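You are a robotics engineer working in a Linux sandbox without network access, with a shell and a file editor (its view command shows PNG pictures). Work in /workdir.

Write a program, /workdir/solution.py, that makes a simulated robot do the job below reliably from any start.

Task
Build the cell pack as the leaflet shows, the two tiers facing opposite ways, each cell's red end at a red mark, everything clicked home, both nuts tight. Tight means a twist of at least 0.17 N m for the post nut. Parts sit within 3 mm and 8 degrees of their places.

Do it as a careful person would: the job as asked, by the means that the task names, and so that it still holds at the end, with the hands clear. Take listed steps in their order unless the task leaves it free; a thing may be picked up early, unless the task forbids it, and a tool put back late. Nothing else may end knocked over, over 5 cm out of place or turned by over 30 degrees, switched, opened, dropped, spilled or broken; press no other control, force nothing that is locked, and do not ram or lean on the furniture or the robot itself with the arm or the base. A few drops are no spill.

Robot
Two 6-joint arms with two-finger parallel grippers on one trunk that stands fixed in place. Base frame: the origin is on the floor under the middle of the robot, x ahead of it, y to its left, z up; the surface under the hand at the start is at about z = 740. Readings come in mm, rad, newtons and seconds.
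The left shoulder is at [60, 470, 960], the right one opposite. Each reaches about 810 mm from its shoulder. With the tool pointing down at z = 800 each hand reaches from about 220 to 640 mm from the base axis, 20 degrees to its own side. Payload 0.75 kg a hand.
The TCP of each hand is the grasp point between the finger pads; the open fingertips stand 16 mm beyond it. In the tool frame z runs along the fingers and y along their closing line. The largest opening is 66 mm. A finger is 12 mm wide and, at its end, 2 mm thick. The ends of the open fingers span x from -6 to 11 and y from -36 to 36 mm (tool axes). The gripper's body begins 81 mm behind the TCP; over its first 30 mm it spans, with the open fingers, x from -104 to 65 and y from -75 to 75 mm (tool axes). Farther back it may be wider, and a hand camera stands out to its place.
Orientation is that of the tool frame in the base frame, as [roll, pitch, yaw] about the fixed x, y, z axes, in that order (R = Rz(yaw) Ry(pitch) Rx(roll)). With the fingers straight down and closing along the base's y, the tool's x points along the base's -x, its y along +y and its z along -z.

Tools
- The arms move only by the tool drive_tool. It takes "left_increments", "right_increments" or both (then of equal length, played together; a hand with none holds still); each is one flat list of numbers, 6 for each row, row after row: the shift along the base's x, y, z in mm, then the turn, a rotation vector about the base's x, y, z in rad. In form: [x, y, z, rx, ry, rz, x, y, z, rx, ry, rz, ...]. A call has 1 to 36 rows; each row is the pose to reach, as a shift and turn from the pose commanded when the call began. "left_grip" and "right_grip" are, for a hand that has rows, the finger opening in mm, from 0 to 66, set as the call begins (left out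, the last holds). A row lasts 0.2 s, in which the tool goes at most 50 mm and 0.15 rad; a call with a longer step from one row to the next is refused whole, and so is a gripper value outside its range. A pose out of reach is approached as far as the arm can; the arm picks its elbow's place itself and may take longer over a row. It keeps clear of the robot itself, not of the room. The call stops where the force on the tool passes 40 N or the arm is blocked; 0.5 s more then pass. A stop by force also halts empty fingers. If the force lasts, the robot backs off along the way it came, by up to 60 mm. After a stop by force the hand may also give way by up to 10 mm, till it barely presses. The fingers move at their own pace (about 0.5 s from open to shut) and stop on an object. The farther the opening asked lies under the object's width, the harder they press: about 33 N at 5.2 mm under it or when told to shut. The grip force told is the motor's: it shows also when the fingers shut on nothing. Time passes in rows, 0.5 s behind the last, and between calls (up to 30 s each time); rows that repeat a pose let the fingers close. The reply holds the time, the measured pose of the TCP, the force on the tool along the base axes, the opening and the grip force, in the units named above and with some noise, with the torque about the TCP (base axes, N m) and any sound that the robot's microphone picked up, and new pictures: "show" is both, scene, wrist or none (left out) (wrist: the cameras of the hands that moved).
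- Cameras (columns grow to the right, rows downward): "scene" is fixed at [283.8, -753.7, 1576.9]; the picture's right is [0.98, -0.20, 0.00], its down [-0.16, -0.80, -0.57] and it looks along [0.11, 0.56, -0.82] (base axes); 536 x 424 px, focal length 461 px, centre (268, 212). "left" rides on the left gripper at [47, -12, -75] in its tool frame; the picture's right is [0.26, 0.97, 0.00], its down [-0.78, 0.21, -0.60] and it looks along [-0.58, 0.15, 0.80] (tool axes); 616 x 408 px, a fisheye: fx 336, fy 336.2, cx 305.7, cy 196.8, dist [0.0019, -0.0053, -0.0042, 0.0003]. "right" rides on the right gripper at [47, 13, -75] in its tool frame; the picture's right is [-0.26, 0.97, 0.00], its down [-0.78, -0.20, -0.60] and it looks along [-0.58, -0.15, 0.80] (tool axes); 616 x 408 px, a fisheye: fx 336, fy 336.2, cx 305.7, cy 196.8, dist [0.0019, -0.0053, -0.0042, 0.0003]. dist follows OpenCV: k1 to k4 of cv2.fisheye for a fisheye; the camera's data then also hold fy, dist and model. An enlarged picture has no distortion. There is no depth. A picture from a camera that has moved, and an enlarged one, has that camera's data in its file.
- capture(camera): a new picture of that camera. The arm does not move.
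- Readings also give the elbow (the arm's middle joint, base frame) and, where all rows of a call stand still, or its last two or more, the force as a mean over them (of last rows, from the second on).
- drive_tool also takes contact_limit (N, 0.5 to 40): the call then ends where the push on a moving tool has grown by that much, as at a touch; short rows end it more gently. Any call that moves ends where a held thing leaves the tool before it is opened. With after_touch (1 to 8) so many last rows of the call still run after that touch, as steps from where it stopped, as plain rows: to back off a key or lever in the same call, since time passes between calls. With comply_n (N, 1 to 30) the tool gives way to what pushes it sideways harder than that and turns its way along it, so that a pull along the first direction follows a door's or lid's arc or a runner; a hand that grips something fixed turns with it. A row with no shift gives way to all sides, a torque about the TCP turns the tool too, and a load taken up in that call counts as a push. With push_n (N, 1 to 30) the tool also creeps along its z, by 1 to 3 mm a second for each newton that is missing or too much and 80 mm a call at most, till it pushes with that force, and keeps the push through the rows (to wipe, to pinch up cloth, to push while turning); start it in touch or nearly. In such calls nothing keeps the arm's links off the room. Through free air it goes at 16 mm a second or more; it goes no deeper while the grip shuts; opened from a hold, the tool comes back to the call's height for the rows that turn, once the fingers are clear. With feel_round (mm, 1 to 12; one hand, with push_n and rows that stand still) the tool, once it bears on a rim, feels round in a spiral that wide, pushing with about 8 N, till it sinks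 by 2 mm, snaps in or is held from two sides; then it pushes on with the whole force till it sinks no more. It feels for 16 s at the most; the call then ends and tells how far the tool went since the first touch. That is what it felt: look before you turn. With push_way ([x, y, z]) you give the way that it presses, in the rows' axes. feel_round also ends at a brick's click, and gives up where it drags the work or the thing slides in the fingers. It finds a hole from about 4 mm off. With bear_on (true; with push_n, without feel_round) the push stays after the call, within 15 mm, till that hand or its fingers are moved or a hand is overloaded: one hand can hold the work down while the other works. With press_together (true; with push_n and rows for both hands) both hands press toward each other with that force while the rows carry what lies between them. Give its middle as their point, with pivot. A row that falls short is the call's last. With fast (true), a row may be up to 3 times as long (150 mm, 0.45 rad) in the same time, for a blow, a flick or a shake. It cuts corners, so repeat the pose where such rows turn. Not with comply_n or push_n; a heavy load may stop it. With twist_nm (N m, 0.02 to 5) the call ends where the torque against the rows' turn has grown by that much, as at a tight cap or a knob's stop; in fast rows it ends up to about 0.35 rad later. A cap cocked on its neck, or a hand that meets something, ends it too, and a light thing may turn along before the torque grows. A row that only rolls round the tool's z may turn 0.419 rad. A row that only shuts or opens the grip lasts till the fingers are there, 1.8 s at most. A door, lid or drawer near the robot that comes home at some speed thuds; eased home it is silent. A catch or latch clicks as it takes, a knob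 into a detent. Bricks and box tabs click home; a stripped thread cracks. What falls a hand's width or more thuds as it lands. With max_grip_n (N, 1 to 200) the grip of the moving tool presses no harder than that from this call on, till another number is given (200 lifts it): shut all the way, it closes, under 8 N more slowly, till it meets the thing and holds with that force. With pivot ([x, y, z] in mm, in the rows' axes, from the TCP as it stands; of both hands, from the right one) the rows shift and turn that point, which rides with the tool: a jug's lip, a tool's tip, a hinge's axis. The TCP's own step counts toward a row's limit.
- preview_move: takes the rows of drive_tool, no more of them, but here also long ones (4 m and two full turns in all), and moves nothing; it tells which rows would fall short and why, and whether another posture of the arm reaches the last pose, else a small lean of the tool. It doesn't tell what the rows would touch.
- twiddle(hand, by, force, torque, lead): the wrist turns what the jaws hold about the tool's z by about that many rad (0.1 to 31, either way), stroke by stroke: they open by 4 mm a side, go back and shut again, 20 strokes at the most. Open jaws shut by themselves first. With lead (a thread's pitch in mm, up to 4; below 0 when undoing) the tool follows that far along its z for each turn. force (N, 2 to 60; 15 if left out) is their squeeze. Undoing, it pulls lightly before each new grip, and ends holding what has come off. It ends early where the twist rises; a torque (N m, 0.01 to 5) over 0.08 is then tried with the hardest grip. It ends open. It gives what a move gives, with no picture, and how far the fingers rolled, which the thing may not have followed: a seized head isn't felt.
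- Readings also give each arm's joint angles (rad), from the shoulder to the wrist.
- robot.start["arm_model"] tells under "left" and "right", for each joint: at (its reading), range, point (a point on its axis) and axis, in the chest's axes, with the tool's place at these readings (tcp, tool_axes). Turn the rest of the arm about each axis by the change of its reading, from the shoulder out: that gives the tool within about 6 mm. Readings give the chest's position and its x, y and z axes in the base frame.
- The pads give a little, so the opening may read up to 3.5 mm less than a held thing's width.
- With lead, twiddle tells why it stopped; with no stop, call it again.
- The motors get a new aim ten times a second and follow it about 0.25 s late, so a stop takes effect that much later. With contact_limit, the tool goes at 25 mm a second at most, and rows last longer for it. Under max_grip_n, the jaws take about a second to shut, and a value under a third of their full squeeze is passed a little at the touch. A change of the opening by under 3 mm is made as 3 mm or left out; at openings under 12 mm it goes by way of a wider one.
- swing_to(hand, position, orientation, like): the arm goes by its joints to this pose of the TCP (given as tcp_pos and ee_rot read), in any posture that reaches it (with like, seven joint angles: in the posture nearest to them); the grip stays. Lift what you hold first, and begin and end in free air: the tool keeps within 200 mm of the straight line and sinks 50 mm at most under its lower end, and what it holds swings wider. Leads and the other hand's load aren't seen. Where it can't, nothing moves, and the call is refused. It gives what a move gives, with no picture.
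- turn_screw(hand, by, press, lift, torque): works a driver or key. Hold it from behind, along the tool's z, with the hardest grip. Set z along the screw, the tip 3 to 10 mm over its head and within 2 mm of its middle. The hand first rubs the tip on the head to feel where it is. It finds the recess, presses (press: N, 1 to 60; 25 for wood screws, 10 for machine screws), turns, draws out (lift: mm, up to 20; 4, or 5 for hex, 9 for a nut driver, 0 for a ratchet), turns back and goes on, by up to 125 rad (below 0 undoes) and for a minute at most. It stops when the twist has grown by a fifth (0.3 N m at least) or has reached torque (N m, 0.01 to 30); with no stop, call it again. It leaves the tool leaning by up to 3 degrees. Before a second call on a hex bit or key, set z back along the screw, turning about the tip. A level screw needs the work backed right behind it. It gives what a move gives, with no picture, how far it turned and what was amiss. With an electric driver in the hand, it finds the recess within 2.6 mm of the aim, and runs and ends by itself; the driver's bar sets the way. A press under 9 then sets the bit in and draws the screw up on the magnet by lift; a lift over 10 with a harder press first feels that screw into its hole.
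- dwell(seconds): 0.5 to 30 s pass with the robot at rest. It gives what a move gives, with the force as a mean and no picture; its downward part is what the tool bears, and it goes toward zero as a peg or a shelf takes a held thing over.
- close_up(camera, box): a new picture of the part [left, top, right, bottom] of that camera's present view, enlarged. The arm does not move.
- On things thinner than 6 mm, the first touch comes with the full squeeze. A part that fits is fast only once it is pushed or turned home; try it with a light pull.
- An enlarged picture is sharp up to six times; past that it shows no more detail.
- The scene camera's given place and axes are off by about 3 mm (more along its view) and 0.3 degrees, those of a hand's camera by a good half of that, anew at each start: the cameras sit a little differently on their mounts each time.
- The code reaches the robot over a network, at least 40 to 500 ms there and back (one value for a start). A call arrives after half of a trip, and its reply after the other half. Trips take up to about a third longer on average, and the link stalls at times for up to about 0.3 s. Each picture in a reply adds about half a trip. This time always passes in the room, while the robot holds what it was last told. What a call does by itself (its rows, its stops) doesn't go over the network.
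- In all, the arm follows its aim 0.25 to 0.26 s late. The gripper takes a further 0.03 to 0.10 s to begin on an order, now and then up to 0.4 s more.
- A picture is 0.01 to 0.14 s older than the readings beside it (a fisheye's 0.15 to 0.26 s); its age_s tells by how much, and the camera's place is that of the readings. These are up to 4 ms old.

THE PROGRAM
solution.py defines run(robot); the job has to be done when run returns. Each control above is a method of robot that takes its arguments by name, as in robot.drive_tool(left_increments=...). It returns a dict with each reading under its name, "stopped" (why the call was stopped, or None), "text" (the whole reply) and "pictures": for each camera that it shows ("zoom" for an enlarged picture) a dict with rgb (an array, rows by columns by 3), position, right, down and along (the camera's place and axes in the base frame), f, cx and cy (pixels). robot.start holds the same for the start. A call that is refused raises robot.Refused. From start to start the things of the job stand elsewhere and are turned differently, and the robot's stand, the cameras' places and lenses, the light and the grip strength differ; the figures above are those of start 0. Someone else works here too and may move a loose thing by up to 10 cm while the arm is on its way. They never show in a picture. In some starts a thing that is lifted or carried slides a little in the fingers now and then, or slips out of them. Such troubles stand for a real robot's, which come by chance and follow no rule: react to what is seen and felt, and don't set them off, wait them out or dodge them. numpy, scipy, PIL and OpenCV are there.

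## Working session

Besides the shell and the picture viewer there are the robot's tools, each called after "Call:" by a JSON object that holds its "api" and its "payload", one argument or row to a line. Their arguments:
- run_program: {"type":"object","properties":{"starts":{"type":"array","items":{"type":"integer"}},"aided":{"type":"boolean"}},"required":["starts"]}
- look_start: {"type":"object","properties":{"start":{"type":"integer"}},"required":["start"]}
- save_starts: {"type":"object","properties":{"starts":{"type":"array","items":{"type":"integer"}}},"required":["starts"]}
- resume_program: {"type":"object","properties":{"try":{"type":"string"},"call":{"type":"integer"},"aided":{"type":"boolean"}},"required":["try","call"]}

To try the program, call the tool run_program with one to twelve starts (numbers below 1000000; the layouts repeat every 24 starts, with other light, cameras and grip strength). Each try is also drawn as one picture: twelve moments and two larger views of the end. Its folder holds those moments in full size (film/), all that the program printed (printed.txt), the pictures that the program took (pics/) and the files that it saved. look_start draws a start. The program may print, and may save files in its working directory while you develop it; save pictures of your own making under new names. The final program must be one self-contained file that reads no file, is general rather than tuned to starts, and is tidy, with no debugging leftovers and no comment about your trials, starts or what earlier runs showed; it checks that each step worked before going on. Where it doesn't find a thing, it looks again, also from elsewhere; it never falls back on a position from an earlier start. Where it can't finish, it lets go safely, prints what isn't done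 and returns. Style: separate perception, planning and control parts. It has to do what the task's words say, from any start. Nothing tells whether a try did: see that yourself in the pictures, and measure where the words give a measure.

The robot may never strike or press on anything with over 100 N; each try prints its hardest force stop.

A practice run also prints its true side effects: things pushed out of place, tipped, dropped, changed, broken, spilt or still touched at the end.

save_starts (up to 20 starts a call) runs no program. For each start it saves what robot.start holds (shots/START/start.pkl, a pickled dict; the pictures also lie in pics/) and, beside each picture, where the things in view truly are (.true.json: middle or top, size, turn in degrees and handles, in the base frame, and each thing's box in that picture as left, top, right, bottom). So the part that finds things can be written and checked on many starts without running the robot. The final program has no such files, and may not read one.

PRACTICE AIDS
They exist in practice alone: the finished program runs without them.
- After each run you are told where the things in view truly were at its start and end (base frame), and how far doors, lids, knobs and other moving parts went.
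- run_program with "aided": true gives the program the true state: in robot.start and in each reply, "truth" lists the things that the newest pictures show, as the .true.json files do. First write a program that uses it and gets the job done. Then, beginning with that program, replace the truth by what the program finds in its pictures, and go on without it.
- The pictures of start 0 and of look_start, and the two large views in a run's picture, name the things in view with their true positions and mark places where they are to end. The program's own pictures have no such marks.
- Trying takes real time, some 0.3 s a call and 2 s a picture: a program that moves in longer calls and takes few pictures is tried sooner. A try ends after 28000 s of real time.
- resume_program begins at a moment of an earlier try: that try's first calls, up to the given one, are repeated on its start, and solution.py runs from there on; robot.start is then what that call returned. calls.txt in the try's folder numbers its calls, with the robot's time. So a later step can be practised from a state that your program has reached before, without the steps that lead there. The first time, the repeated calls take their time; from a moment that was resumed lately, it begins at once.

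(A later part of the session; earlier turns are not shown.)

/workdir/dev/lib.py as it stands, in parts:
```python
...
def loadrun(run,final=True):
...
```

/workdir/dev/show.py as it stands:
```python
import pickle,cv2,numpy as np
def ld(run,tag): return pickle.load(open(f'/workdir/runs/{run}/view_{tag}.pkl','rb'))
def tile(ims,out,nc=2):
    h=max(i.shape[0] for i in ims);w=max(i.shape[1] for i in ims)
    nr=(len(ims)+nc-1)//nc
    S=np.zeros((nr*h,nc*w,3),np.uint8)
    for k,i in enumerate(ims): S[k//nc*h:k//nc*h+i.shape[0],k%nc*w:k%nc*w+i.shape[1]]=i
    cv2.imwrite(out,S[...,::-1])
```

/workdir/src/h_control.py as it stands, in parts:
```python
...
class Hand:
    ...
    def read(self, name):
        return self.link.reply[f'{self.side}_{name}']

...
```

```bash
cd /workdir; cat src/i_*.py src/j_*.py; cat dev/hooks.py dev/x6.py dev/x7.py dev/build.py
```

```text
# =====================================================================================
# Skills
# =====================================================================================

class Failed(Exception):
    """A step did not work."""


class Worker:
    """Both hands, with what they can do to the things of the world. One hand works while the other is parked."""

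    def __init__(self, robot):
        self.link, self.world = Link(robot), World()
        self.hands = {side: Hand(self.link, side) for side in ('left', 'right')}
        self.finder = Finder(self.world, [hand.arm for hand in self.hands.values()])
        self.parked = set()

    def nearer_hand(self, point):
        return self.hands['left' if point[1] > 0 else 'right']

    def park(self, hand):
        if hand not in self.parked:
            self.travel(hand, hand.arm.joints(pose((310, hand.arm.sign * 520, 990), leaning(-hand.arm.sign * 0.5))))
            self.parked.add(hand)

    def engage(self, hand):
        for other in self.hands.values():
            if other is not hand:
                self.park(other)
        self.parked.discard(hand)

    def travel(self, hand, goal, grip=None):
        """Go to joint angles, over everything in the way."""
        gaps = sorted(float(round(gap)) for gap in (hand.gap, hand.gap if grip is None else grip))
        load = apply(hand.load, hand.held.kind.skin) if hand.held else None
        path = plan_transit(hand.arm, self.world.relief([hand.held]), hand.q, goal, gaps, load)
        if hand.arm.true_pose(path[1])[2, 3] > hand.tool[2, 3] + 12:
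            hand.follow(paced(hand.arm, path[:2]))
            path = path[1:]
        hand.follow(paced(hand.arm, path, 0.7 if hand.held else 1.0), grip=grip)
        self.check_hold(hand)
        hand.anchor()

    def check_hold(self, hand):
        if hand.held:
            hand.held.place = hand.tool @ hand.load
            if abs(hand.gap - hand.hold_gap) > 3:
                raise Failed(f'the {hand.held.kind.name} slipped')

    def view(self, hand, target, wish, distance):
        """A picture of a point from about the wished side, or None if the hand can get none."""
        goal = plan_view(hand.arm, self.world.relief(), target, wish, distance)
        if goal is None:
            return None
        self.engage(hand)
        self.travel(hand, goal, WIDEST)
        return hand.picture()

    def locate(self, hand, thing, reach):
        """Find a large part within a reach of where it is expected, looking from several sides if need be."""
        for yaw, along in ((0, 0), (-50, -0.5), (50, 0.5), (-90, 0), (0, 1), (0, -1)):
            target = thing.middle + EY * along * reach[1]
            picture = self.view(hand, target, leaning(hand.arm.sign * yaw * DEG), 300)
            if picture is not None and self.finder.sight(picture, thing, reach) is not None:
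                return picture
        raise Failed(f'the {thing.kind.name} is not to be seen')

    def study(self, hand, thing, views):
        """Look at a large part from several sides (yaw, tilt, heading of the tilt, distance), to calibrate the arm."""
        for yaw, tilt, towards, distance in views:
            wish = leaning(hand.arm.sign * yaw * DEG, tilt * DEG, hand.arm.sign * towards * DEG)
            picture = self.view(hand, thing.middle + [0, hand.arm.sign * 20, 10], wish, distance)
            if picture is not None:
                self.finder.sight(picture, thing, (24, 24))

    def calibrate(self):
        """Find the deck, the base, the holder and the mat, and learn from them how the arms err."""
        left, right, world = self.hands['left'], self.hands['right'], self.world
        round_side_part = ((0, 0, 0, 210), (70, 20, 90, 170), (-70, 25, -90, 170), (0, 35, 0, 200))
        round_base = ((-50, 30, -60, 190), (30, 20, -60, 200), (-100, 25, -90, 170))
        deck = world.add(DECK, flat(550, -320, MAT_Z + RISER, 0))
        self.finder.sight_fingers(self.locate(right, deck, (110, 200)))
        self.study(right, deck, round_side_part)
        base = world.add(BASE, shift(y=ROW_PITCH, z=-RISER) @ deck.place)
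        self.locate(right, base, (110, 110))
        self.study(right, base, round_base)
        holder = world.add(HOLDER, base.place @ flat(0, ROW_PITCH, 0, np.pi))
        self.finder.sight_fingers(self.locate(left, holder, (130, 130)))
        self.study(left, holder, round_side_part)
        self.study(left, base, round_base)
        world.add(MAT, base.place)

    def survey(self, round_number):
        """Look over the whole strip in front of the large parts, from other sides in each round, and note the loose parts."""
        mat, pictures = self.world.the(MAT), []
        spots = [(-150, y, 0) for y in range(490, -491, -140)] if round_number % 2 == 0 else \
            [(-130 - 50 * (k % 2), y, 0) for k, y in enumerate(range(-420, 421, 120))]
        for k, spot in enumerate(spots):
            target = apply(mat.place, spot)
            hand = self.nearer_hand(target)
            sign = hand.arm.sign
            wishes = (leaning(-sign * 120 * DEG, 10 * DEG, sign * 60 * DEG), leaning(0, 15 * DEG, np.pi), leaning(sign * 60 * DEG, 15 * DEG, -sign * 120 * DEG))
            picture = self.view(hand, target, wishes[(k % 2 + round_number) % 3], 240)
            if picture is not None:
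                self.finder.scan(picture)
                pictures.append(picture)
        return pictures

    def find_cover(self, pictures):
        found = self.finder.search_cover(pictures, apply(self.world.the(MAT).place, (-150, 0, 0)), (120, 500))
        place = next(place for _, place in found if abs(self.finder.ground(place[:3, 3]) - apply(place, COVER.skin)[:, 2].min()) < 5)
        self.world.add(COVER, place)

    def examine(self, hand, thing):
        """Measure a loose part, and its neighbours, from close above."""
        picture = hand.picture()
        self.finder.scan(picture)
        if thing not in self.world.things:
            raise Failed(f'the {thing.kind.name} is not where it was')
        if thing.kind in (BASE, HOLDER, DECK):
            fit = self.finder.fit_level(picture, thing) or self.finder.fit_level(picture, thing, (40, 40))
        else:
            fit = self.finder.measure(hand.close_up(thing.middle, thing.kind.shape[0].radius + 14), thing)
        if fit is None or fit.share < 0.45:
            raise Failed(f'the {thing.kind.name} does not show clearly')
        thing.place, thing.landmark = fit.place, None

    def approach(self, thing, plan):
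        """Bring a hand over a part and measure it. Returns the tool's pose for the grip, or None if the plan no longer holds."""
        hand = self.hands[plan.arm.side]
        self.engage(hand)
        self.travel(hand, hand.arm.joints(raised(thing.place @ plan.pick_twin @ plan.grasp, HOVER)), WIDEST)
        self.examine(hand, thing)
        relief, only = self.world.relief([thing]), np.arange(len(grasps_of(thing.kind)[0])) == plan.number
        stance = Stances(hand.arm, relief, thing.kind, thing.place, Stances.PICKING, give=2.0, rise=15, wanted=only)
        if not np.isfinite(stance.costs[plan.number]):
            return None
        plan.pick_twin, plan.opening = stance.twins[plan.number], stance.openings[plan.number]
        tool = raised(thing.place @ plan.pick_twin @ plan.grasp, stance.lifts[plan.number])
        step = between(hand.tool, raised(tool, HOVER))
        return tool if np.linalg.norm(step[:3]) < 20 and np.linalg.norm(step[3:]) < 0.4 else None

    def grasp(self, hand, thing, plan, tool):
        """Come down on a part and shut the fingers on it."""
        tips = TIP + np.outer([-0.5, 0.5], EY * plan.opening)
        hand.follow(hand.arm.joints(np.array([raised(tool, height) for height in (HOVER - 4, HOVER - 8, 22, 16, 10, 5, 2, 0.5, 0)])), grip=plan.opening)
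        hand.settle(tool, tips, 1.5)
        nominal = inv(plan.grasp)
        hand.load = nudge(nominal, between(nominal, inv(hand.tool) @ thing.place @ plan.pick_twin) * [1, 0, 1, 0, 1, 0])
        hand.grip(0, max_grip_n=thing.kind.squeeze)
        if not -5 < hand.gap - plan.width < 2.5:
            hand.grip(plan.opening)
            hand.line(raised(tool, HOVER), 15)
            raise Failed(f'the fingers did not get hold of the {thing.kind.name}')
        hand.held, hand.hold_gap = thing, hand.gap

    def release(self, hand, opening, twin):
        self.check_hold(hand)
        hand.held.place, hand.held = hand.held.place @ inv(twin), None
        hand.grip(opening)

    def lift(self, hand, height):
        hand.line(raised(hand.tool, height), 10)
        self.check_hold(hand)

    def measure_load(self, hand):
        """Measure how the held part sits in the fingers."""
        self.check_hold(hand)
        thing = hand.held
        picture = hand.picture() if thing.kind in (HOLDER, DECK) else hand.close_up(thing.middle, thing.kind.shape[0].radius + 14)
        fit = self.finder.fit_held(picture, thing)
        if fit.share > 0.45:
            thing.place, hand.load = fit.place, inv(picture.tool) @ fit.place
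        return picture

    def set_down(self, hand, plan):
        """Put the held part down on the free place of its plan."""
        self.travel(hand, hand.arm.joints(raised(plan.goal @ plan.put_twin @ inv(hand.load), HOVER)))
        self.measure_load(hand)
        tool = plan.goal @ plan.put_twin @ inv(hand.load)
        hand.line(raised(tool, 5))
        hand.sink(hand.miss(tool, [TIP])[1] + 6, [TIP])
        hand.command([hand.balance(hand.q)])
        self.release(hand, plan.width + 12, plan.put_twin)
        self.lift(hand, HOVER)

    def slide(self, hand, goal):
        """Drag the held base over the mat, aiming the farther ahead the more it lags."""
        tool, lead = goal @ inv(hand.load), np.zeros(6)
        for _ in range(5):
            hand.line(nudge(raised(tool, 3), lead), 7, rest=1)
            self.check_hold(hand)
            lag = between(hand.tool, tool) * [1, 1, 0, 0, 0, 1]
            if np.linalg.norm(lag[:2]) < 3:
                break
            lead = np.clip(lead + 0.9 * lag, -35, 35)
        hand.command(np.linspace(hand.aim, hand.balance(hand.q), 3)[1:])
        self.release(hand, 22, np.eye(4))
        self.lift(hand, HOVER + 10)
        self.find_pack(hand)

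    def find_pack(self, hand, picture=None):
        picture = picture or hand.picture()
        if not any(self.finder.track_pack(picture, reach) for reach in (4, 9, 16)):
            raise Failed('the pack does not show clearly')

    def seated(self, hand, seat, plan, height=0.0):
        """The tool's pose at which the held part is a height above its seat."""
        return raised(self.world.the(BASE).place @ seat.home @ plan.put_twin @ inv(hand.load), height)

    def gauge(self, hand, seat, plan):
        """Measure the held part and the pack. Returns the part's guides in the tool's frame."""
        picture = self.measure_load(hand)
        self.find_pack(hand, picture if picture.dist is not None else None)
        return apply(hand.load @ inv(plan.put_twin), seat.guides)

    def enter(self, hand, seat, plan):
        """Line the held part up with its seat and lower it a little way in."""
        self.travel(hand, hand.arm.joints(self.seated(hand, seat, plan, seat.entry + 20)))
        guides = self.gauge(hand, seat, plan)
        hand.line(self.seated(hand, seat, plan, seat.entry + 7), 5)
        hand.settle(self.seated(hand, seat, plan, seat.entry + 6), guides, 2.5)
        if seat.kind is not CELL:
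            guides = self.gauge(hand, seat, plan)
        mouth = self.seated(hand, seat, plan, seat.entry)
        hand.align(mouth, guides, 1.2 if seat.kind is CELL else 0.35)
        hand.sink(hand.miss(mouth, guides)[1] + 5, guides)
        return guides

    def leave_in(self, hand, seat, plan):
        thing = hand.held
        self.release(hand, plan.width + (3.5 if seat.kind is CELL else 10), plan.put_twin)
        self.lift(hand, 22)
        thing.seat, thing.place = seat, self.world.the(BASE).place @ seat.home

    def push_home(self, hand, top, forces):
        """Press on a point (a pose in the pack's frame) with the fingertips, harder and harder till there is a click."""
        top = self.world.the(BASE).place @ top
        tool = plan_push(hand.arm, self.world.relief(), top, 8.0, hand.tool)
        if tool is None:
            raise Failed('the fingertips cannot get at the part')
        if np.linalg.norm(between(hand.tool, tool)[3:]) > 0.3:
            self.travel(hand, hand.arm.joints(raised(tool, 20)), 8.0)
        point = apply(inv(tool), top[:3, 3])
        hand.line(raised(tool, 6), 4, grip=8.0)
        hand.align(tool, [point], 1.5)
        hand.sink(hand.miss(tool, [point])[1] + 2, [point])
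        heard = any('heard' in hand.press(point, force)[0] for force in forces)
        depth = hand.miss(tool, [point])[1]
        self.lift(hand, 25)
        return heard, depth


# =====================================================================================
# The job
# =====================================================================================

class Job:
    """Builds the pack step by step, in the leaflet's order."""

    def __init__(self, robot):
        self.worker = Worker(robot)
        self.world, self.arms = self.worker.world, [hand.arm for hand in self.worker.hands.values()]

    def take(self, choose):
        """Get hold of the part and by the plan that `choose` gives, choosing anew if a close look spoils the plan."""
        for _ in range(4):
            thing, plan = choose()
            if plan is None:
                raise Failed('no hand can get at the part')
            tool = self.worker.approach(thing, plan)
            if tool is not None:
                hand = self.worker.hands[plan.arm.side]
                self.worker.grasp(hand, thing, plan, tool)
                return hand, plan
        raise Failed(f'the {thing.kind.name} keeps lying otherwise than planned')

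    def move_aside(self, thing, reserved):
        def choose():
            picks = pick_stances(self.arms, self.world.relief([thing]), thing)
            return thing, plan_removal(picks, self.world.relief([thing], reserved), thing)

        hand, plan = self.take(choose)
        self.worker.lift(hand, 20)
        self.worker.set_down(hand, plan)

    def look_around(self):
        self.worker.calibrate()
        pictures = self.worker.survey(0)
        if not self.world.complete():
            pictures += self.worker.survey(1)
        self.worker.find_cover(pictures)
        self.world.unseen = []

    def draw_base_near(self):
        """Slide the base to where the hands can work on it from above."""
        base = self.world.the(BASE)
        for _ in range(8):
            goal, in_way = plan_workplace(self.arms, self.world)
            if goal is None:
                raise Failed('there is no room to work on the base')
            if not in_way:
                break
            self.move_aside(min(in_way, key=lambda thing: thing.kind is HOLDER), [([swept_by_base(base.place, goal, 20)], np.eye(4))])

        def choose():
            relief = self.world.relief([base])
            return base, cheapest(Transfer(pick, Stances(pick.arm, relief, BASE, goal, Stances.PUTTING, 1.0))
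                                  for pick in pick_stances(self.arms, relief, base))

        hand, plan = self.take(choose)
        self.worker.slide(hand, goal)

    def choose_part(self, seat):
        """A loose part for a seat, and its transfer: into the seat if one can be had, or else to a stopover."""
        if not self.world.loose(seat.kind):
            self.worker.survey(1)
        pack, options = self.world.the(BASE).place, []
        puts = seat_stances(self.arms, self.world.relief(), seat, pack)
        for thing in sorted(self.world.loose(seat.kind), key=lambda thing: -thing.middle[1] * np.sign(seat.home[1, 3])):
            picks = pick_stances(self.arms, self.world.relief([thing]), thing)
            options.append((thing, picks, cheapest(Transfer(pick, put) for pick, put in zip(picks, puts))))
            if options[-1][2] and options[-1][2].cost < GOOD_ENOUGH:
                break
        best = cheapest(plan for _, _, plan in options)
        if best:
            best.seat = seat
            return next(thing for thing, _, plan in options if plan is best), best
        for thing, picks, _ in options:
            plan = plan_stopover(picks, puts, self.world.relief([thing]), seat.kind)
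            if plan:
                return thing, plan
        return None, None

    def fetch(self, seat):
        """Take up a part so that it can go into its seat. Returns the hand and its plan."""
        for _ in range(3):
            hand, plan = self.take(lambda: self.choose_part(seat))
            self.worker.lift(hand, 20)
            if plan.seat:
                return hand, plan
            self.worker.set_down(hand, plan)
        raise Failed(f'the {seat.name} cannot be brought to its place')
import pickle,time,traceback,sys
np.set_printoptions(precision=2,suppress=True,linewidth=200)
OUT=open('log.txt','w',buffering=1);PICS=[];DEV={'calls':0,'t':0}
def log(*a): print('%5.0f c%d'%(DEV['t'],DEV['calls']),*[('%.2f'%x if isinstance(x,(float,np.floating)) else x) for x in a],file=OUT)
def hook(owner,name):
    def deco(f):
        old=getattr(owner,name);setattr(owner,name,lambda *a,**k:f(old,*a,**k))
    return deco
def six(a,b): return between(a,b)*[1,1,1,57.3,57.3,57.3]
@hook(Link,'call')
def _(old,self,tool,**k):
    self.reply['stopped']=None;r=old(self,tool,**k);DEV['calls']+=1;DEV['t']=r['t']
    if r['stopped']: log('STOPPED',tool,r['stopped'][:110])
    return r
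@hook(Hand,'picture')
def _(old,self):
    c=DEV['calls'];p=keep(old,self)
    if DEV['calls']>c+1: log('  unsteady',DEV['calls']-c)
    return p
@hook(Hand,'close_up')
def _(old,*a): return keep(old,*a)
def keep(old,self,*a,**k):
    p=old(self,*a,**k);p.number=DEV['calls']
    d={k:v for k,v in p.__dict__.items() if k not in('screens','_channels','arm','rgb')};d.update(png=cv2.imencode('.png',p.rgb)[1],side=self.side,errors=self.arm.errors.copy(),given=self.arm.given_mount.copy())
    if 'W' in DEV: d['world']=[(t.kind.name,t.place.copy(),t.seat and t.seat.name) for t in DEV['W'].world.things]
    PICS.append(d);return p
@hook(Finder,'sight')
def _(old,self,picture,thing,*a,**k):
    b=thing.place;r=old(self,picture,thing,*a,**k);f=DEV.get('fit')
    log('sight',picture.arm.side[0],thing.kind.name,'FAIL' if r is None else '%.2f %d innov %s'%(f.share,f.count,six(b,f.place)));return r
@hook(Finder,'fit_level')
def _(old,*a,**k): DEV['fit']=old(*a,**k);return DEV['fit']
def dump(w):
    pickle.dump(dict(pics=PICS,arms={s:(h.arm.errors,h.arm.given_mount) for s,h in w.hands.items()},world=[(t.kind.name,t.place,t.seat and t.seat.name) for t in w.world.things]),open('dev.pkl','wb'))

import base64,zlib
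KINDS={k.name:k for k in (MAT,BASE,HOLDER,DECK,CELL,NUT,YELLOW_FUSE,GREEN_FUSE,PLUG,COVER)}
SEATS={s.name:s for s in LOWER_CELLS+UPPER_CELLS+NUT_SEATS+FUSE_SEATS+[HOLDER_SEAT,DECK_SEAT,COVER_SEAT,PLUG_SEAT]}
def desc(t): return '%s(%.0f %.0f %.0f y%.0f e%.0f)'%(t.kind.name[:4],*t.middle,heading(t.place[:,0 if t.kind in(CELL,NUT,BASE,HOLDER,DECK,MAT) else 1])/DEG,t.evidence)
CKS={}
def checkpoint(job,name):
    w=job.worker;T=w.world.things
    d=dict(calls=DEV['calls'],reply={k:np.array(v).tolist() for k,v in w.link.reply.items() if k not in('pictures','truth','arm_model','text')},parked=[h.side for h in w.parked],
      things=[(t.kind.name,{**t.__dict__,'kind':None,'seat':t.seat and t.seat.name,'landmark':None}) for t in T],
      hands={s:dict({k:v for k,v in h.__dict__.items() if k not in('link','arm','lens','held')},held=h.held and T.index(h.held),arm=(h.arm.given_mount,h.arm.errors),lens={**h.lens.__dict__,'rgb':None}) for s,h in w.hands.items()})
    CKS[name]=d;pickle.dump(CKS,open('ck.pkl','wb'));log('== checkpoint',name)
def restore(robot):
    d=pickle.loads(base64.b64decode(RESUME));w=Worker.__new__(Worker);w.link=Link(robot);w.link.reply={**d['reply'],**w.link.reply};w.world=World();w.world.unseen=[];w.hands={}
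    for n,t in d['things']: x=w.world.add(KINDS[n],None);x.__dict__.update(t,kind=KINDS[n],seat=t['seat'] and SEATS[t['seat']])
    for s,v in d['hands'].items():
        h=w.hands[s]=Hand.__new__(Hand);h.__dict__.update(v,link=w.link,arm=Arm(s,v['arm'][0]),lens=Picture.__new__(Picture),held=v['held'] and w.world.things[v['held']]);h.arm.errors=v['arm'][1];h.lens.__dict__.update(v['lens'])
    w.finder=Finder(w.world,[h.arm for h in w.hands.values()]);w.parked={w.hands[s] for s in d['parked']};DEV['calls']=d['calls']
    j=Job.__new__(Job);j.worker,j.world,j.arms=w,w.world,[h.arm for h in w.hands.values()];return j
def tilt(t): return np.arccos(np.clip(-t[2,2],-1,1))/DEG
@hook(Link,'call')
def _(old,self,tool,**k):
    r=old(self,tool,**k);x=[l for l in r.get('text','').split('\n') if l and not l.startswith(('t:','left','right','chest','stops so','stopped in'))]
    if x and tool!='close_up' and 'show' not in k: log('  text',x)
    return r
@hook(Worker,'approach')
def _(old,self,thing,plan):
    b=thing.place;log('approach',plan.arm.side[0],desc(thing),'cost',plan.cost,'tilts %.0f %.0f'%(tilt(b@plan.pick_twin@plan.grasp),tilt(plan.goal@plan.put_twin@plan.grasp)),'w',plan.width,plan.opening,'to',plan.seat.name if plan.seat else plan.goal[:3,3])
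    r=old(self,thing,plan);log('  seen',six(b,thing.place),'ok' if r is not None else 'REPLAN');return r
@hook(Worker,'grasp')
def _(old,self,hand,thing,plan,tool):
    try: old(self,hand,thing,plan,tool)
    finally: log('  grasp miss',six(tool,hand.tool),'gap',hand.gap,hand.read('grip_force'))
@hook(Finder,'fit_held')
def _(old,self,p,thing,*a):
    f=old(self,p,thing,*a);R=np.kron(np.eye(2),p.tool[:3,:3].T);log('  held',f.share,f.count,R@six(thing.place,f.place));return f
@hook(Finder,'track_pack')
def _(old,self,p,*a):
    b=self.world.the(BASE).place;r=old(self,p,*a);n=self.world.the(BASE).place;log('  pack',r,six(b,n),n[:3,3]);return r
@hook(Hand,'align')
def _(old,self,goal,pts,*a):
    c=DEV['calls'];b=self.miss(self.on_arc(goal,pts),pts)[0];r=old(self,goal,pts,*a);log('  align %.2f -> %.2f in %d, above %.1f'%(b,r,DEV['calls']-c,self.miss(goal,pts)[1]));return r
@hook(Hand,'sink')
def _(old,self,depth,pts):
    b=self.tool;r=old(self,depth,pts);log('  sink',depth,apply(self.tool,pts).mean(0)-apply(b,pts).mean(0),'F',self.read('force'));return r
@hook(Hand,'press')
def _(old,self,pt,force,*a):
    b=self.tool;r=old(self,pt,force,*a);log('  press',force,apply(r[1],pt)-apply(b,pt),'after',apply(self.tool,pt)-apply(b,pt));return r
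@hook(Worker,'release')
def _(old,self,hand,*a):
    t=hand.held;old(self,hand,*a);log('  released',desc(t),'in pack',six(np.eye(4),inv(self.world.the(BASE).place)@t.place),'gap',hand.gap)
def truth(w,*names):
    T=w.link.reply.get('truth',[]);b=[t for t in T if t['name']=='pack base']
    return ['%s %s y%s t%s z%s'%(t['name'][-6:],t['centre'][:2],t['yaw'],t['tilt'],t['foot_top_z']) for t in T if not b or np.linalg.norm(np.subtract(t['centre'],b[0]['centre']))<110]
def step(j,seat):
    w=j.worker;hand,plan=j.fetch(seat);guides=w.enter(hand,seat,plan);above=lambda:hand.miss(w.seated(hand,seat,plan),guides)
    log('  entered',*above(),'entry',seat.entry)
    if seat.kind is CELL:
        hand.line(w.seated(hand,seat,plan,10.5),4);w.leave_in(hand,seat,plan)
        log('  pushed',*w.push_home(hand,shift(z=8.2+10)@seat.home,(14,19,23)))
    elif seat.kind is NUT:
        hand.picture();hand.close_up(hand.held.middle,30)
        for k in range(4):
            r=w.link.call('twiddle',hand=hand.side,by=25.0,lead=1.0,torque=0.25);log('  twiddled',*above(),hand.gap)
            if 'twist' in r['text'] and k: break
        hand.aim,hand.aim_known=hand.balance(hand.q),False;hand.hold_gap=hand.gap;w.leave_in(hand,seat,plan)
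    else:
        hand.line(w.seated(hand,seat,plan),3,rest=1);log('  lowered',*above())
        for f in (8,14,20):
            h=hand.press(guides.mean(0),f)[0];log('  pressed',*above())
            if 'heard' in h: break
        w.leave_in(hand,seat,plan)
    if seat.kind is not CELL: w.find_pack(hand);log('truth',truth(w))
def run(robot):
    j=restore(robot) if RESUME else Job(robot);w=DEV['W']=j.worker
    full=RESUME or abs(robot.start['left_tcp_pos'][0]-FULL)<.5
    steps=[('looked',j.look_around),('near',j.draw_base_near)]+[(s.name,lambda s=s:step(j,s)) for s in (LOWER_CELLS if full else [])+[HOLDER_SEAT]+(UPPER_CELLS if full else [])+[DECK_SEAT]+NUT_SEATS+FUSE_SEATS+[COVER_SEAT,PLUG_SEAT]]
    if RESUME: steps=steps[[n for n,f in steps].index(RESUME_AT)+1:]
    try:
        for n,f in steps:
            f();checkpoint(j,n)
            if n=='looked': log(*[desc(t) for t in w.world.things])
    except Failed as e: print('failed',e)
    finally: dump(w)
import pickle
FULL=352.9
def run(robot):
    j=Job(robot);w=DEV['W']=j.worker
    try:
        j.look_around();log(*[desc(t) for t in w.world.things]);checkpoint(j,'looked')
        for kind in (COVER,PLUG,GREEN_FUSE,NUT):
            t=w.world.the(kind)
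            if t is None: continue
            h=w.nearer_hand(t.middle)
            for yaw,tl,tw in ((0,20,180),(90,10,90),(-90,10,-90),(-150,15,-30),(0,20,0)):
                if w.view(h,t.middle,leaning(h.arm.sign*yaw*DEG,tl*DEG,h.arm.sign*tw*DEG),140) is not None:
                    p=h.close_up(t.middle,kind.shape[0].radius+18);PICS[-1]['of']=kind.name
    except Failed as e: print('failed',e)
    finally: dump(w)
import sys,glob,pickle,base64
parts=[open(f).read() for f in sorted(glob.glob('/workdir/src/*.py'))]
ck=[a for a in sys.argv[1:] if '@' in a]
parts+=['\n\n'+open(f).read() for f in sys.argv[1:] if f not in ck]
if len(sys.argv)>1: parts.append('\nRESUME=RESUME_AT=None\n')
if ck:
    run,name=ck[0].split('@');run=glob.glob(f'/workdir/runs/{run}*')[0];d=pickle.load(open(run+'/ck.pkl','rb'))[name]
    parts.append('RESUME=%r;RESUME_AT=%r\n'%(base64.b64encode(pickle.dumps(d)),name));print('resume',run.split('/')[-1],'call',d['calls'])
open('/workdir/solution.py','w').write(''.join(parts))
```

```bash
cd /workdir; for s in 5 2 13 9; do echo "== $s"; grep -v sight runs/019_start$s/log.txt | cut -c1-900 | tail -5; done; cat dev/lib.py dev/v.py dev/ed.py
```

```text
== 5
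  171 c70   unsteady 2
  186 c76   unsteady 2
  195 c80 fuse(539 -323 760 y2 e0) base(530 -53 755 y2 e0) uppe(524 217 751 y-178 e0) mat(486 -54 745 y2 e0) cell(394 402 749 y-180 e42) cell(381 310 759 y-178 e52) cell(366 233 759 y2 e54) cell(383 194 759 y-179 e50) cell(368 119 759 y2 e58) cell(319 -215 749 y-30 e29) plug(444 70 755 y103 e25) nut(352 -110 763 y0 e24) nut(413 -187 763 y0 e24) nut(302 3 752 y-0 e11) cell(378 -270 759 y1 e40) cell(304 -327 748 y-34 e40) cell(260 -367 749 y56 e40) cell(399 -383 760 y-177 e43) cell(467 -406 759 y-111 e44) gree(350 -40 754 y13 e21) cove(420 -55 770 y90 e0)
  195 c80 == checkpoint looked
  285 c119   unsteady 2
== 2
  111 c45   unsteady 2
  193 c76   unsteady 2
  193 c76 fuse(532 -375 760 y1 e0) base(527 -104 755 y1 e0) uppe(525 166 751 y-179 e0) mat(483 -105 745 y1 e0) cell(337 285 759 y-127 e58) cell(384 221 760 y-178 e45) cell(367 183 759 y1 e58) cell(280 45 749 y83 e54) cell(388 -281 759 y-178 e38) cell(264 -307 750 y-75 e12) gree(329 -153 754 y162 e46) nut(281 -192 752 y-0 e29) cell(421 33 759 y74 e1) plug(414 -226 755 y-7 e22) nut(418 -181 762 y-0 e17) yell(419 -47 753 y16 e43) cell(379 -319 759 y-0 e44) cell(354 -503 759 y12 e52) cell(391 -434 759 y-178 e54) cell(296 -349 749 y-146 e50) cove(417 -105 770 y90 e0)
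  193 c76 == checkpoint looked
  211 c80   unsteady 2
== 13
   61 c28   unsteady 2
  103 c44   unsteady 2
  150 c59 fuse(575 -384 760 y0 e0) base(574 -113 755 y0 e0) uppe(577 157 751 y-180 e0) mat(530 -113 745 y0 e0) cell(390 401 749 y-153 e22) cell(436 214 759 y180 e38) cell(393 176 759 y1 e47) cell(435 138 760 y-180 e43) cell(436 66 759 y-14 e43) cell(330 66 749 y75 e26) plug(503 112 755 y131 e20) gree(386 -110 754 y-29 e18) cell(433 -288 759 y-180 e42) nut(330 -191 752 y-0 e26) cell(434 -328 759 y4 e66) cell(418 -364 759 y-0 e48) cell(329 -350 749 y-87 e32) cell(318 -453 749 y30 e28) yell(483 -370 754 y-146 e26) nut(497 -268 763 y-0 e14) cell(486 -441 759 y96 e35) cove(449 -167 762 y-102 e0)
  150 c59 == checkpoint looked
  167 c65   unsteady 2
== 9
  165 c58 fuse(538 -311 760 y1 e0) base(532 -41 755 y1 e0) uppe(528 228 751 y-179 e0) mat(488 -42 745 y1 e0) cell(314 413 749 y1 e46) cell(418 303 759 y-179 e32) yell(376 257 754 y-97 e52) cell(388 89 759 y138 e35) cell(371 169 759 y1 e56) nut(411 -64 762 y0 e10) cell(268 227 749 y-136 e17) cell(311 282 749 y31 e16) cell(394 -218 759 y-179 e41) nut(404 -171 762 y0 e24) plug(451 -157 754 y-64 e26) gree(443 -63 764 y-141 e4) cell(378 -257 759 y1 e42) cell(381 -295 759 y2 e46) cell(382 -333 759 y2 e39) cell(455 -432 759 y-108 e37) cell(398 -371 759 y-180 e34) cove(404 22 762 y-122 e0)
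  165 c58 == checkpoint looked
  180 c62   unsteady 2
  223 c81   unsteady 2
  273 c104   unsteady 2
import sys,glob;sys.path.insert(0,'/workdir/dev')
from show import *
for f in sorted(glob.glob('/workdir/src/*.py')): exec(compile(open(f).read(),f,'exec'))
np.set_printoptions(precision=2,suppress=True,linewidth=160)
_s=open('/workdir/dev/fitmodel.py').read();exec(_s[_s.index('def overlay'):])
def repic(d,arm=None,gap=66):
    p=Picture.__new__(Picture);p.__dict__.update(d);p._channels=None;p.screens=[(finger_shape(gap),inv(arm.mount()))] if arm else []
    return p
def load_x1(run):
    LOG,SAVE,E,P=pickle.load(open(f'/workdir/runs/{run}/x1.pkl','rb'));A={};pics=[]
    for s in E: A[s]=Arm(s,E[s][1]);A[s].errors=E[s][0]
    for s,q,g,d in SAVE:
        if s in A: p=repic(d,A[s],g);p.camera=A[s].true_pose(p.q)@A[s].mount();pics.append(p)
    return A,pics,P
def topview(pics,frame,xs,ys,z,step):
    X,Y=np.meshgrid(np.arange(xs[1],xs[0],-step),np.arange(ys[1],ys[0],-step),indexing='ij');W=apply(frame,np.stack([X,Y,0*X+z],-1))
    out=np.zeros(X.shape+(3,),np.uint8);best=np.zeros(X.shape)
    for p in pics:
        px=p.pixels(W);d=p.camera[:3,3]-W;r=np.linalg.norm(d,axis=-1);sc=(d[...,2]/r)**4/r*p.clear(px)*p.focal[0]
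        m=sc>best;out[m]=p.sample(px,p.rgb)[m];best[m]=sc[m]
    for x in range(int(np.ceil(xs[0]/50))*50,int(xs[1]),50): cv2.putText(out,str(x),(0,int((xs[1]-x)/step)+4),0,.4,(255,0,255));out[int((xs[1]-x)/step),::6]=(255,0,255)
    for y in range(int(np.ceil(ys[0]/50))*50,int(ys[1]),50): cv2.putText(out,str(y),(int((ys[1]-y)/step),10),0,.4,(255,0,255));out[::6,min(int((ys[1]-y)/step),out.shape[1]-1)]=(255,0,255)
    return out
KINDS={k.name:k for k in (MAT,BASE,HOLDER,DECK,CELL,NUT,YELLOW_FUSE,GREEN_FUSE,PLUG,COVER)}
SEATS={s.name:s for s in LOWER_CELLS+UPPER_CELLS+NUT_SEATS+FUSE_SEATS+[HOLDER_SEAT,DECK_SEAT,COVER_SEAT,PLUG_SEAT]}
def mkworld(ts):
    w=World();w.unseen=[]
    for n,p,m in ts: w.add(KINDS[n],p).seat=SEATS.get(m)
    return w
def loadrun(run,final=True):
    run=glob.glob(f'/workdir/runs/{run}*')[0];D=pickle.load(open(run+'/dev.pkl','rb'));A={};pics=[]
    for s,(e,g) in D['arms'].items(): A[s]=Arm(s,g);A[s].errors=e
    F=[f for f in sorted(glob.glob(run+'/pics/*.png'),key=lambda f:int(f.split('/')[-1].split('_')[0])) if '/000_' not in f]
    for k,d in enumerate(D['pics']):
        p=HandPicture.__new__(HandPicture);p.__dict__.update(d);p._channels=None
        if final: p.arm=A[d['side']]
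        else: p.arm=Arm(d['side'],d['given']);p.arm.errors=d['errors']
        p.rgb=cv2.imdecode(d['png'],1) if 'png' in d else cv2.imread(F[k])[...,::-1].copy()
        p.recalibrate();pics.append(p)
    return A,pics,mkworld(D['world'])
def truth_of(run,when='start'):
    pass
def draw(p,W,scale=1,skip=()):
    im=cv2.resize(p.rgb,None,fx=scale,fy=scale,interpolation=cv2.INTER_CUBIC) if scale!=1 else p.rgb.copy();v=inv(p.camera)
    for t in W.things:
        if t.kind is MAT or t.kind in skip: continue
        pts,n,ch=visible_edges(p,t.kind.shape,v@t.place,p.screens,5)
        for u in (p.project(apply(v@t.place,pts))+.5)*scale-.5: cv2.circle(im,tuple(np.round(u*16).astype(int)),10,(255,0,255) if t.kind is NUT else (0,0,255),-1,cv2.LINE_AA,4)
    return im
def desc(t): return '%s(%.0f %.0f %.0f y%.0f e%.0f)'%(t.kind.name[:4],*t.middle,heading(t.place[:,0 if t.kind in(CELL,NUT,BASE,HOLDER,DECK,MAT) else 1])/DEG,t.evidence)
# usage: v.py run call [call...]  : pictures (nearest at or before call; -1 = last) with the world as believed right after
exec(open('/workdir/dev/lib.py').read())
ims=[];raw='raw' in sys.argv;a=[x for x in sys.argv[1:] if x!='raw']
for x in a:
    if '_' in x: A,pics,W=loadrun(x,False);continue
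    k=len(pics)+int(x) if int(x)<0 else max(i for i,p in enumerate(pics) if p.number<=int(x))
    p=pics[k];w=mkworld(pics[k+1].world) if k+1<len(pics) and pics[k+1].number==p.number+1 else mkworld(p.world)
    s=616/p.width if p.dist is not None else 408/p.height
    im=cv2.resize(p.rgb,None,fx=s,fy=s,interpolation=cv2.INTER_AREA) if raw else draw(p,w,s)
    cv2.putText(im,str(p.number),(5,20),0,.6,(255,0,255),2);ims.append(im)
tile(ims,'v/a.png',min(len(ims),3 if max(i.shape[1] for i in ims)<500 else 2))
def sub(f,a,b,n=1):
    f=f if '/' in f else [g for g in __import__('glob').glob('/workdir/src/*.py') if g.split('/')[-1].startswith(f)][0]
    s=open(f).read();assert a in s,(f,a);open(f,'w').write(s.replace(a,b,n))
def cut(f,a,b,new):
    "replace from the text a up to (not including) the text b; b None = end"
    f=f if '/' in f else [g for g in __import__('glob').glob('/workdir/src/*.py') if g.split('/')[-1].startswith(f)][0]
    s=open(f).read();i=s.index(a);j=len(s) if b is None else s.index(b,i+1);open(f,'w').write(s[:i]+new+s[j:])
```

View /workdir/start0/pics/000_scene.png

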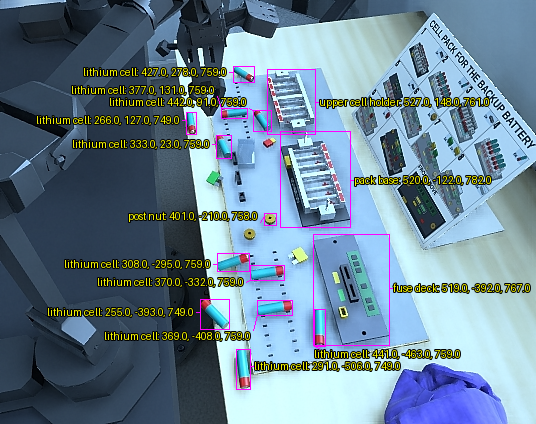

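```bash
cd /workdir; cat dev/show.py; sed -n '/def overlay/,$p' dev/fitmodel.py; cat > dev/u1.py <<'E'
exec(open('/workdir/dev/lib.py').read())
ims=[]
for r in ('019_start5','019_start2','019_start13','019_start9'):
    A,pics,W=loadrun(r)
    P=[p for p in pics if getattr(p,'of',None)=='cover'];print(r,len(P),[(p.width,p.height) for p in P])
    for p in (P+P[-1:]*5)[:5]: ims.append(cv2.resize(p.rgb,(360,360),interpolation=cv2.INTER_AREA))
tile(ims,'v/a.png',5)
E
python3 dev/u1.py
```

```text
import pickle,cv2,numpy as np
def ld(run,tag): return pickle.load(open(f'/workdir/runs/{run}/view_{tag}.pkl','rb'))
def tile(ims,out,nc=2):
    h=max(i.shape[0] for i in ims);w=max(i.shape[1] for i in ims)
    nr=(len(ims)+nc-1)//nc
    S=np.zeros((nr*h,nc*w,3),np.uint8)
    for k,i in enumerate(ims): S[k//nc*h:k//nc*h+i.shape[0],k%nc*w:k%nc*w+i.shape[1]]=i
    cv2.imwrite(out,S[...,::-1])
def overlay(pic,solids,place,others=(),scale=1,spacing=3):
    im=cv2.resize(pic.rgb,None,fx=scale,fy=scale,interpolation=cv2.INTER_CUBIC) if scale!=1 else pic.rgb.copy()
    v=inv(pic.camera)
    pts,n,ch=visible_edges(pic,solids,v@place,[(s,v@p) for s,p in others],spacing)
    for u in (pic.project(apply(v@place,pts))+.5)*scale-.5:
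        cv2.circle(im,tuple(np.round(u*16).astype(int)),10,(0,0,255),-1,cv2.LINE_AA,4)
    return im
def bundle(build,par,free,views,iters=6,reach0=2.5,sig=1.0,pp=(.1,.1,.1,1e3,1e3,1e3)):
    """views: list of [pic, place, kind, others]; optimises params and places"""
    par=dict(par);par0=dict(par)
    for it in range(iters):
        kinds={v[2] for v in views}
        M={k:build(par,k) for k in kinds}
        D={}
        for k in kinds:
            E=np.concatenate([s.edges[:,:2] for s in M[k]])
            dd=[]
            for f in free:
                q=dict(par);q[f]+=0.01;M2=build(q,k);d=[]
                for s,s2 in zip(M[k],M2):
                    e=s.edges[:,:2].reshape(-1,3)
                    j=np.linalg.norm(e[:,None]-s2.points[None],axis=2).argmin(1)
                    d.append(((s2.points[j]-e)/0.01).reshape(-1,2,3))
                dd.append(np.concatenate(d))
            D[k]=(E,np.array(dd))
        N=len(free)+6*len(views);H=np.zeros((N,N));g=np.zeros(N);stats=[]
        for i,(pic,place,k,others) in enumerate(views):
            v=inv(pic.camera)
            pts,n,ch=visible_edges(pic,M[k],v@place,[(s,v@p) for s,p in others],5)
            W=apply(place,pts);px=pic.pixels(W)
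            sc=pic.focal[0]/np.median(np.linalg.norm(apply(v,W),axis=1))
            lim=max(2.5,reach0*sc*0.65**it)
            off,cl,tint=match_edges(pic,px,n,ch,lim)
            rate=np.stack([((pic.pixels(W+0.01*e)-px)*n).sum(1) for e in np.eye(3)],1)/0.01
            E,dd=D[k];a=E[:,0];b=E[:,1]-a
            t=np.clip(((pts[:,None]-a)*b).sum(2)/(b*b).sum(1),0,1)
            j=np.linalg.norm(a+t[...,None]*b-pts[:,None],axis=2).argmin(1);t=t[np.arange(len(j)),j]
            dp=(dd[:,j,0]*(1-t)[:,None]+dd[:,j,1]*t[:,None])@place[:3,:3].T
            J=np.zeros((len(pts),N));J[:,:len(free)]=(dp*rate).sum(2).T
            J[:,len(free)+6*i:len(free)+6*i+6]=np.hstack([rate,np.cross(W-place[:3,3],rate)])
            w=cl/(1+(off/max(1,lim/2))**2)**2
            H+=J.T@(J*w[:,None]);g+=J.T@(w*off);stats.append(np.mean((abs(off)<1.5)&(cl>0)))
        H[np.arange(N),np.arange(N)]+=np.r_[np.ones(len(free))/sig**2,np.tile(pp,len(views))]
        x=np.linalg.solve(H,g)
        for f,d in zip(free,x): par[f]+=d
        for i,v in enumerate(views): v[1]=nudge(v[1],x[len(free)+6*i:len(free)+6*i+6])
    print('inliers',np.array(stats))
    sd=np.sqrt(np.diag(np.linalg.inv(H)))
    print({f:(round(float(par[f]),2),round(float(s),2)) for f,s in zip(free,sd)})
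    return par
019_start5 5 [(616, 616), (616, 616), (616, 616), (616, 616), (616, 616)]
019_start2 5 [(616, 616), (616, 616), (616, 616), (616, 616), (616, 616)]
019_start13 5 [(616, 616), (616, 616), (616, 616), (616, 616), (616, 616)]
019_start9 5 [(616, 616), (616, 616), (616, 616), (616, 616), (616, 616)]
```

View /workdir/v/a.png

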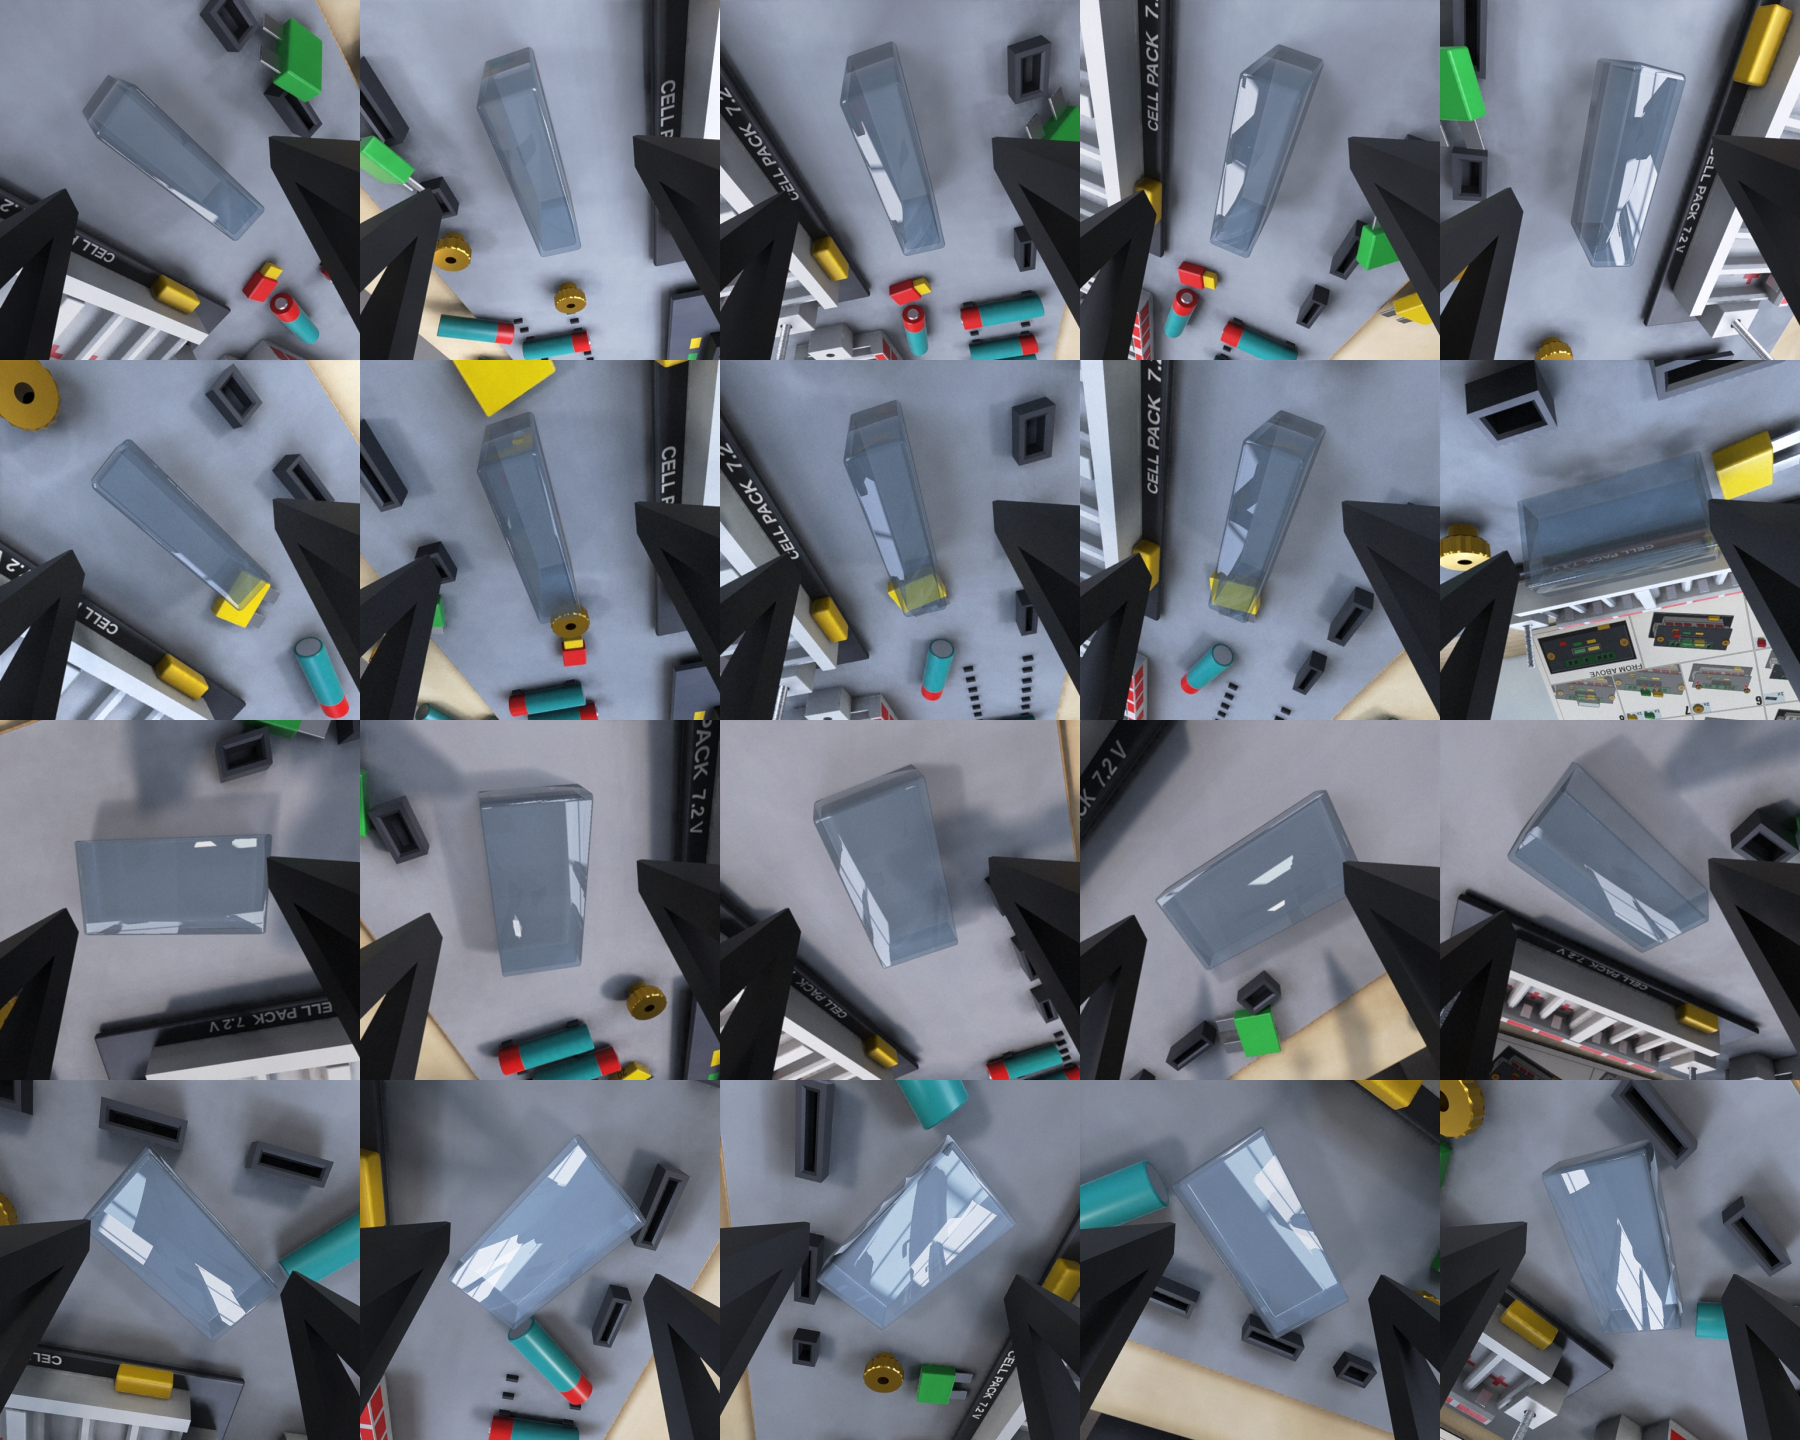

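```bash
cd /workdir; cat > dev/u1.py <<'E'
exec(open('/workdir/dev/lib.py').read())
ims=[]
for r,ks in (('019_start13',(0,1,4)),('019_start9',(0,3,4))):
    A,pics,W=loadrun(r)
    P=[p for p in pics if getattr(p,'of',None)=='cover']
    for k in ks:
        g=P[k].rgb.astype(float);m=np.median(g[250:350,250:350]);ims.append(np.clip((g-m)*2.5+128,0,255).astype(np.uint8))
tile(ims,'v/a.png',3)
E
python3 dev/u1.py
```

```text
(no output)
```

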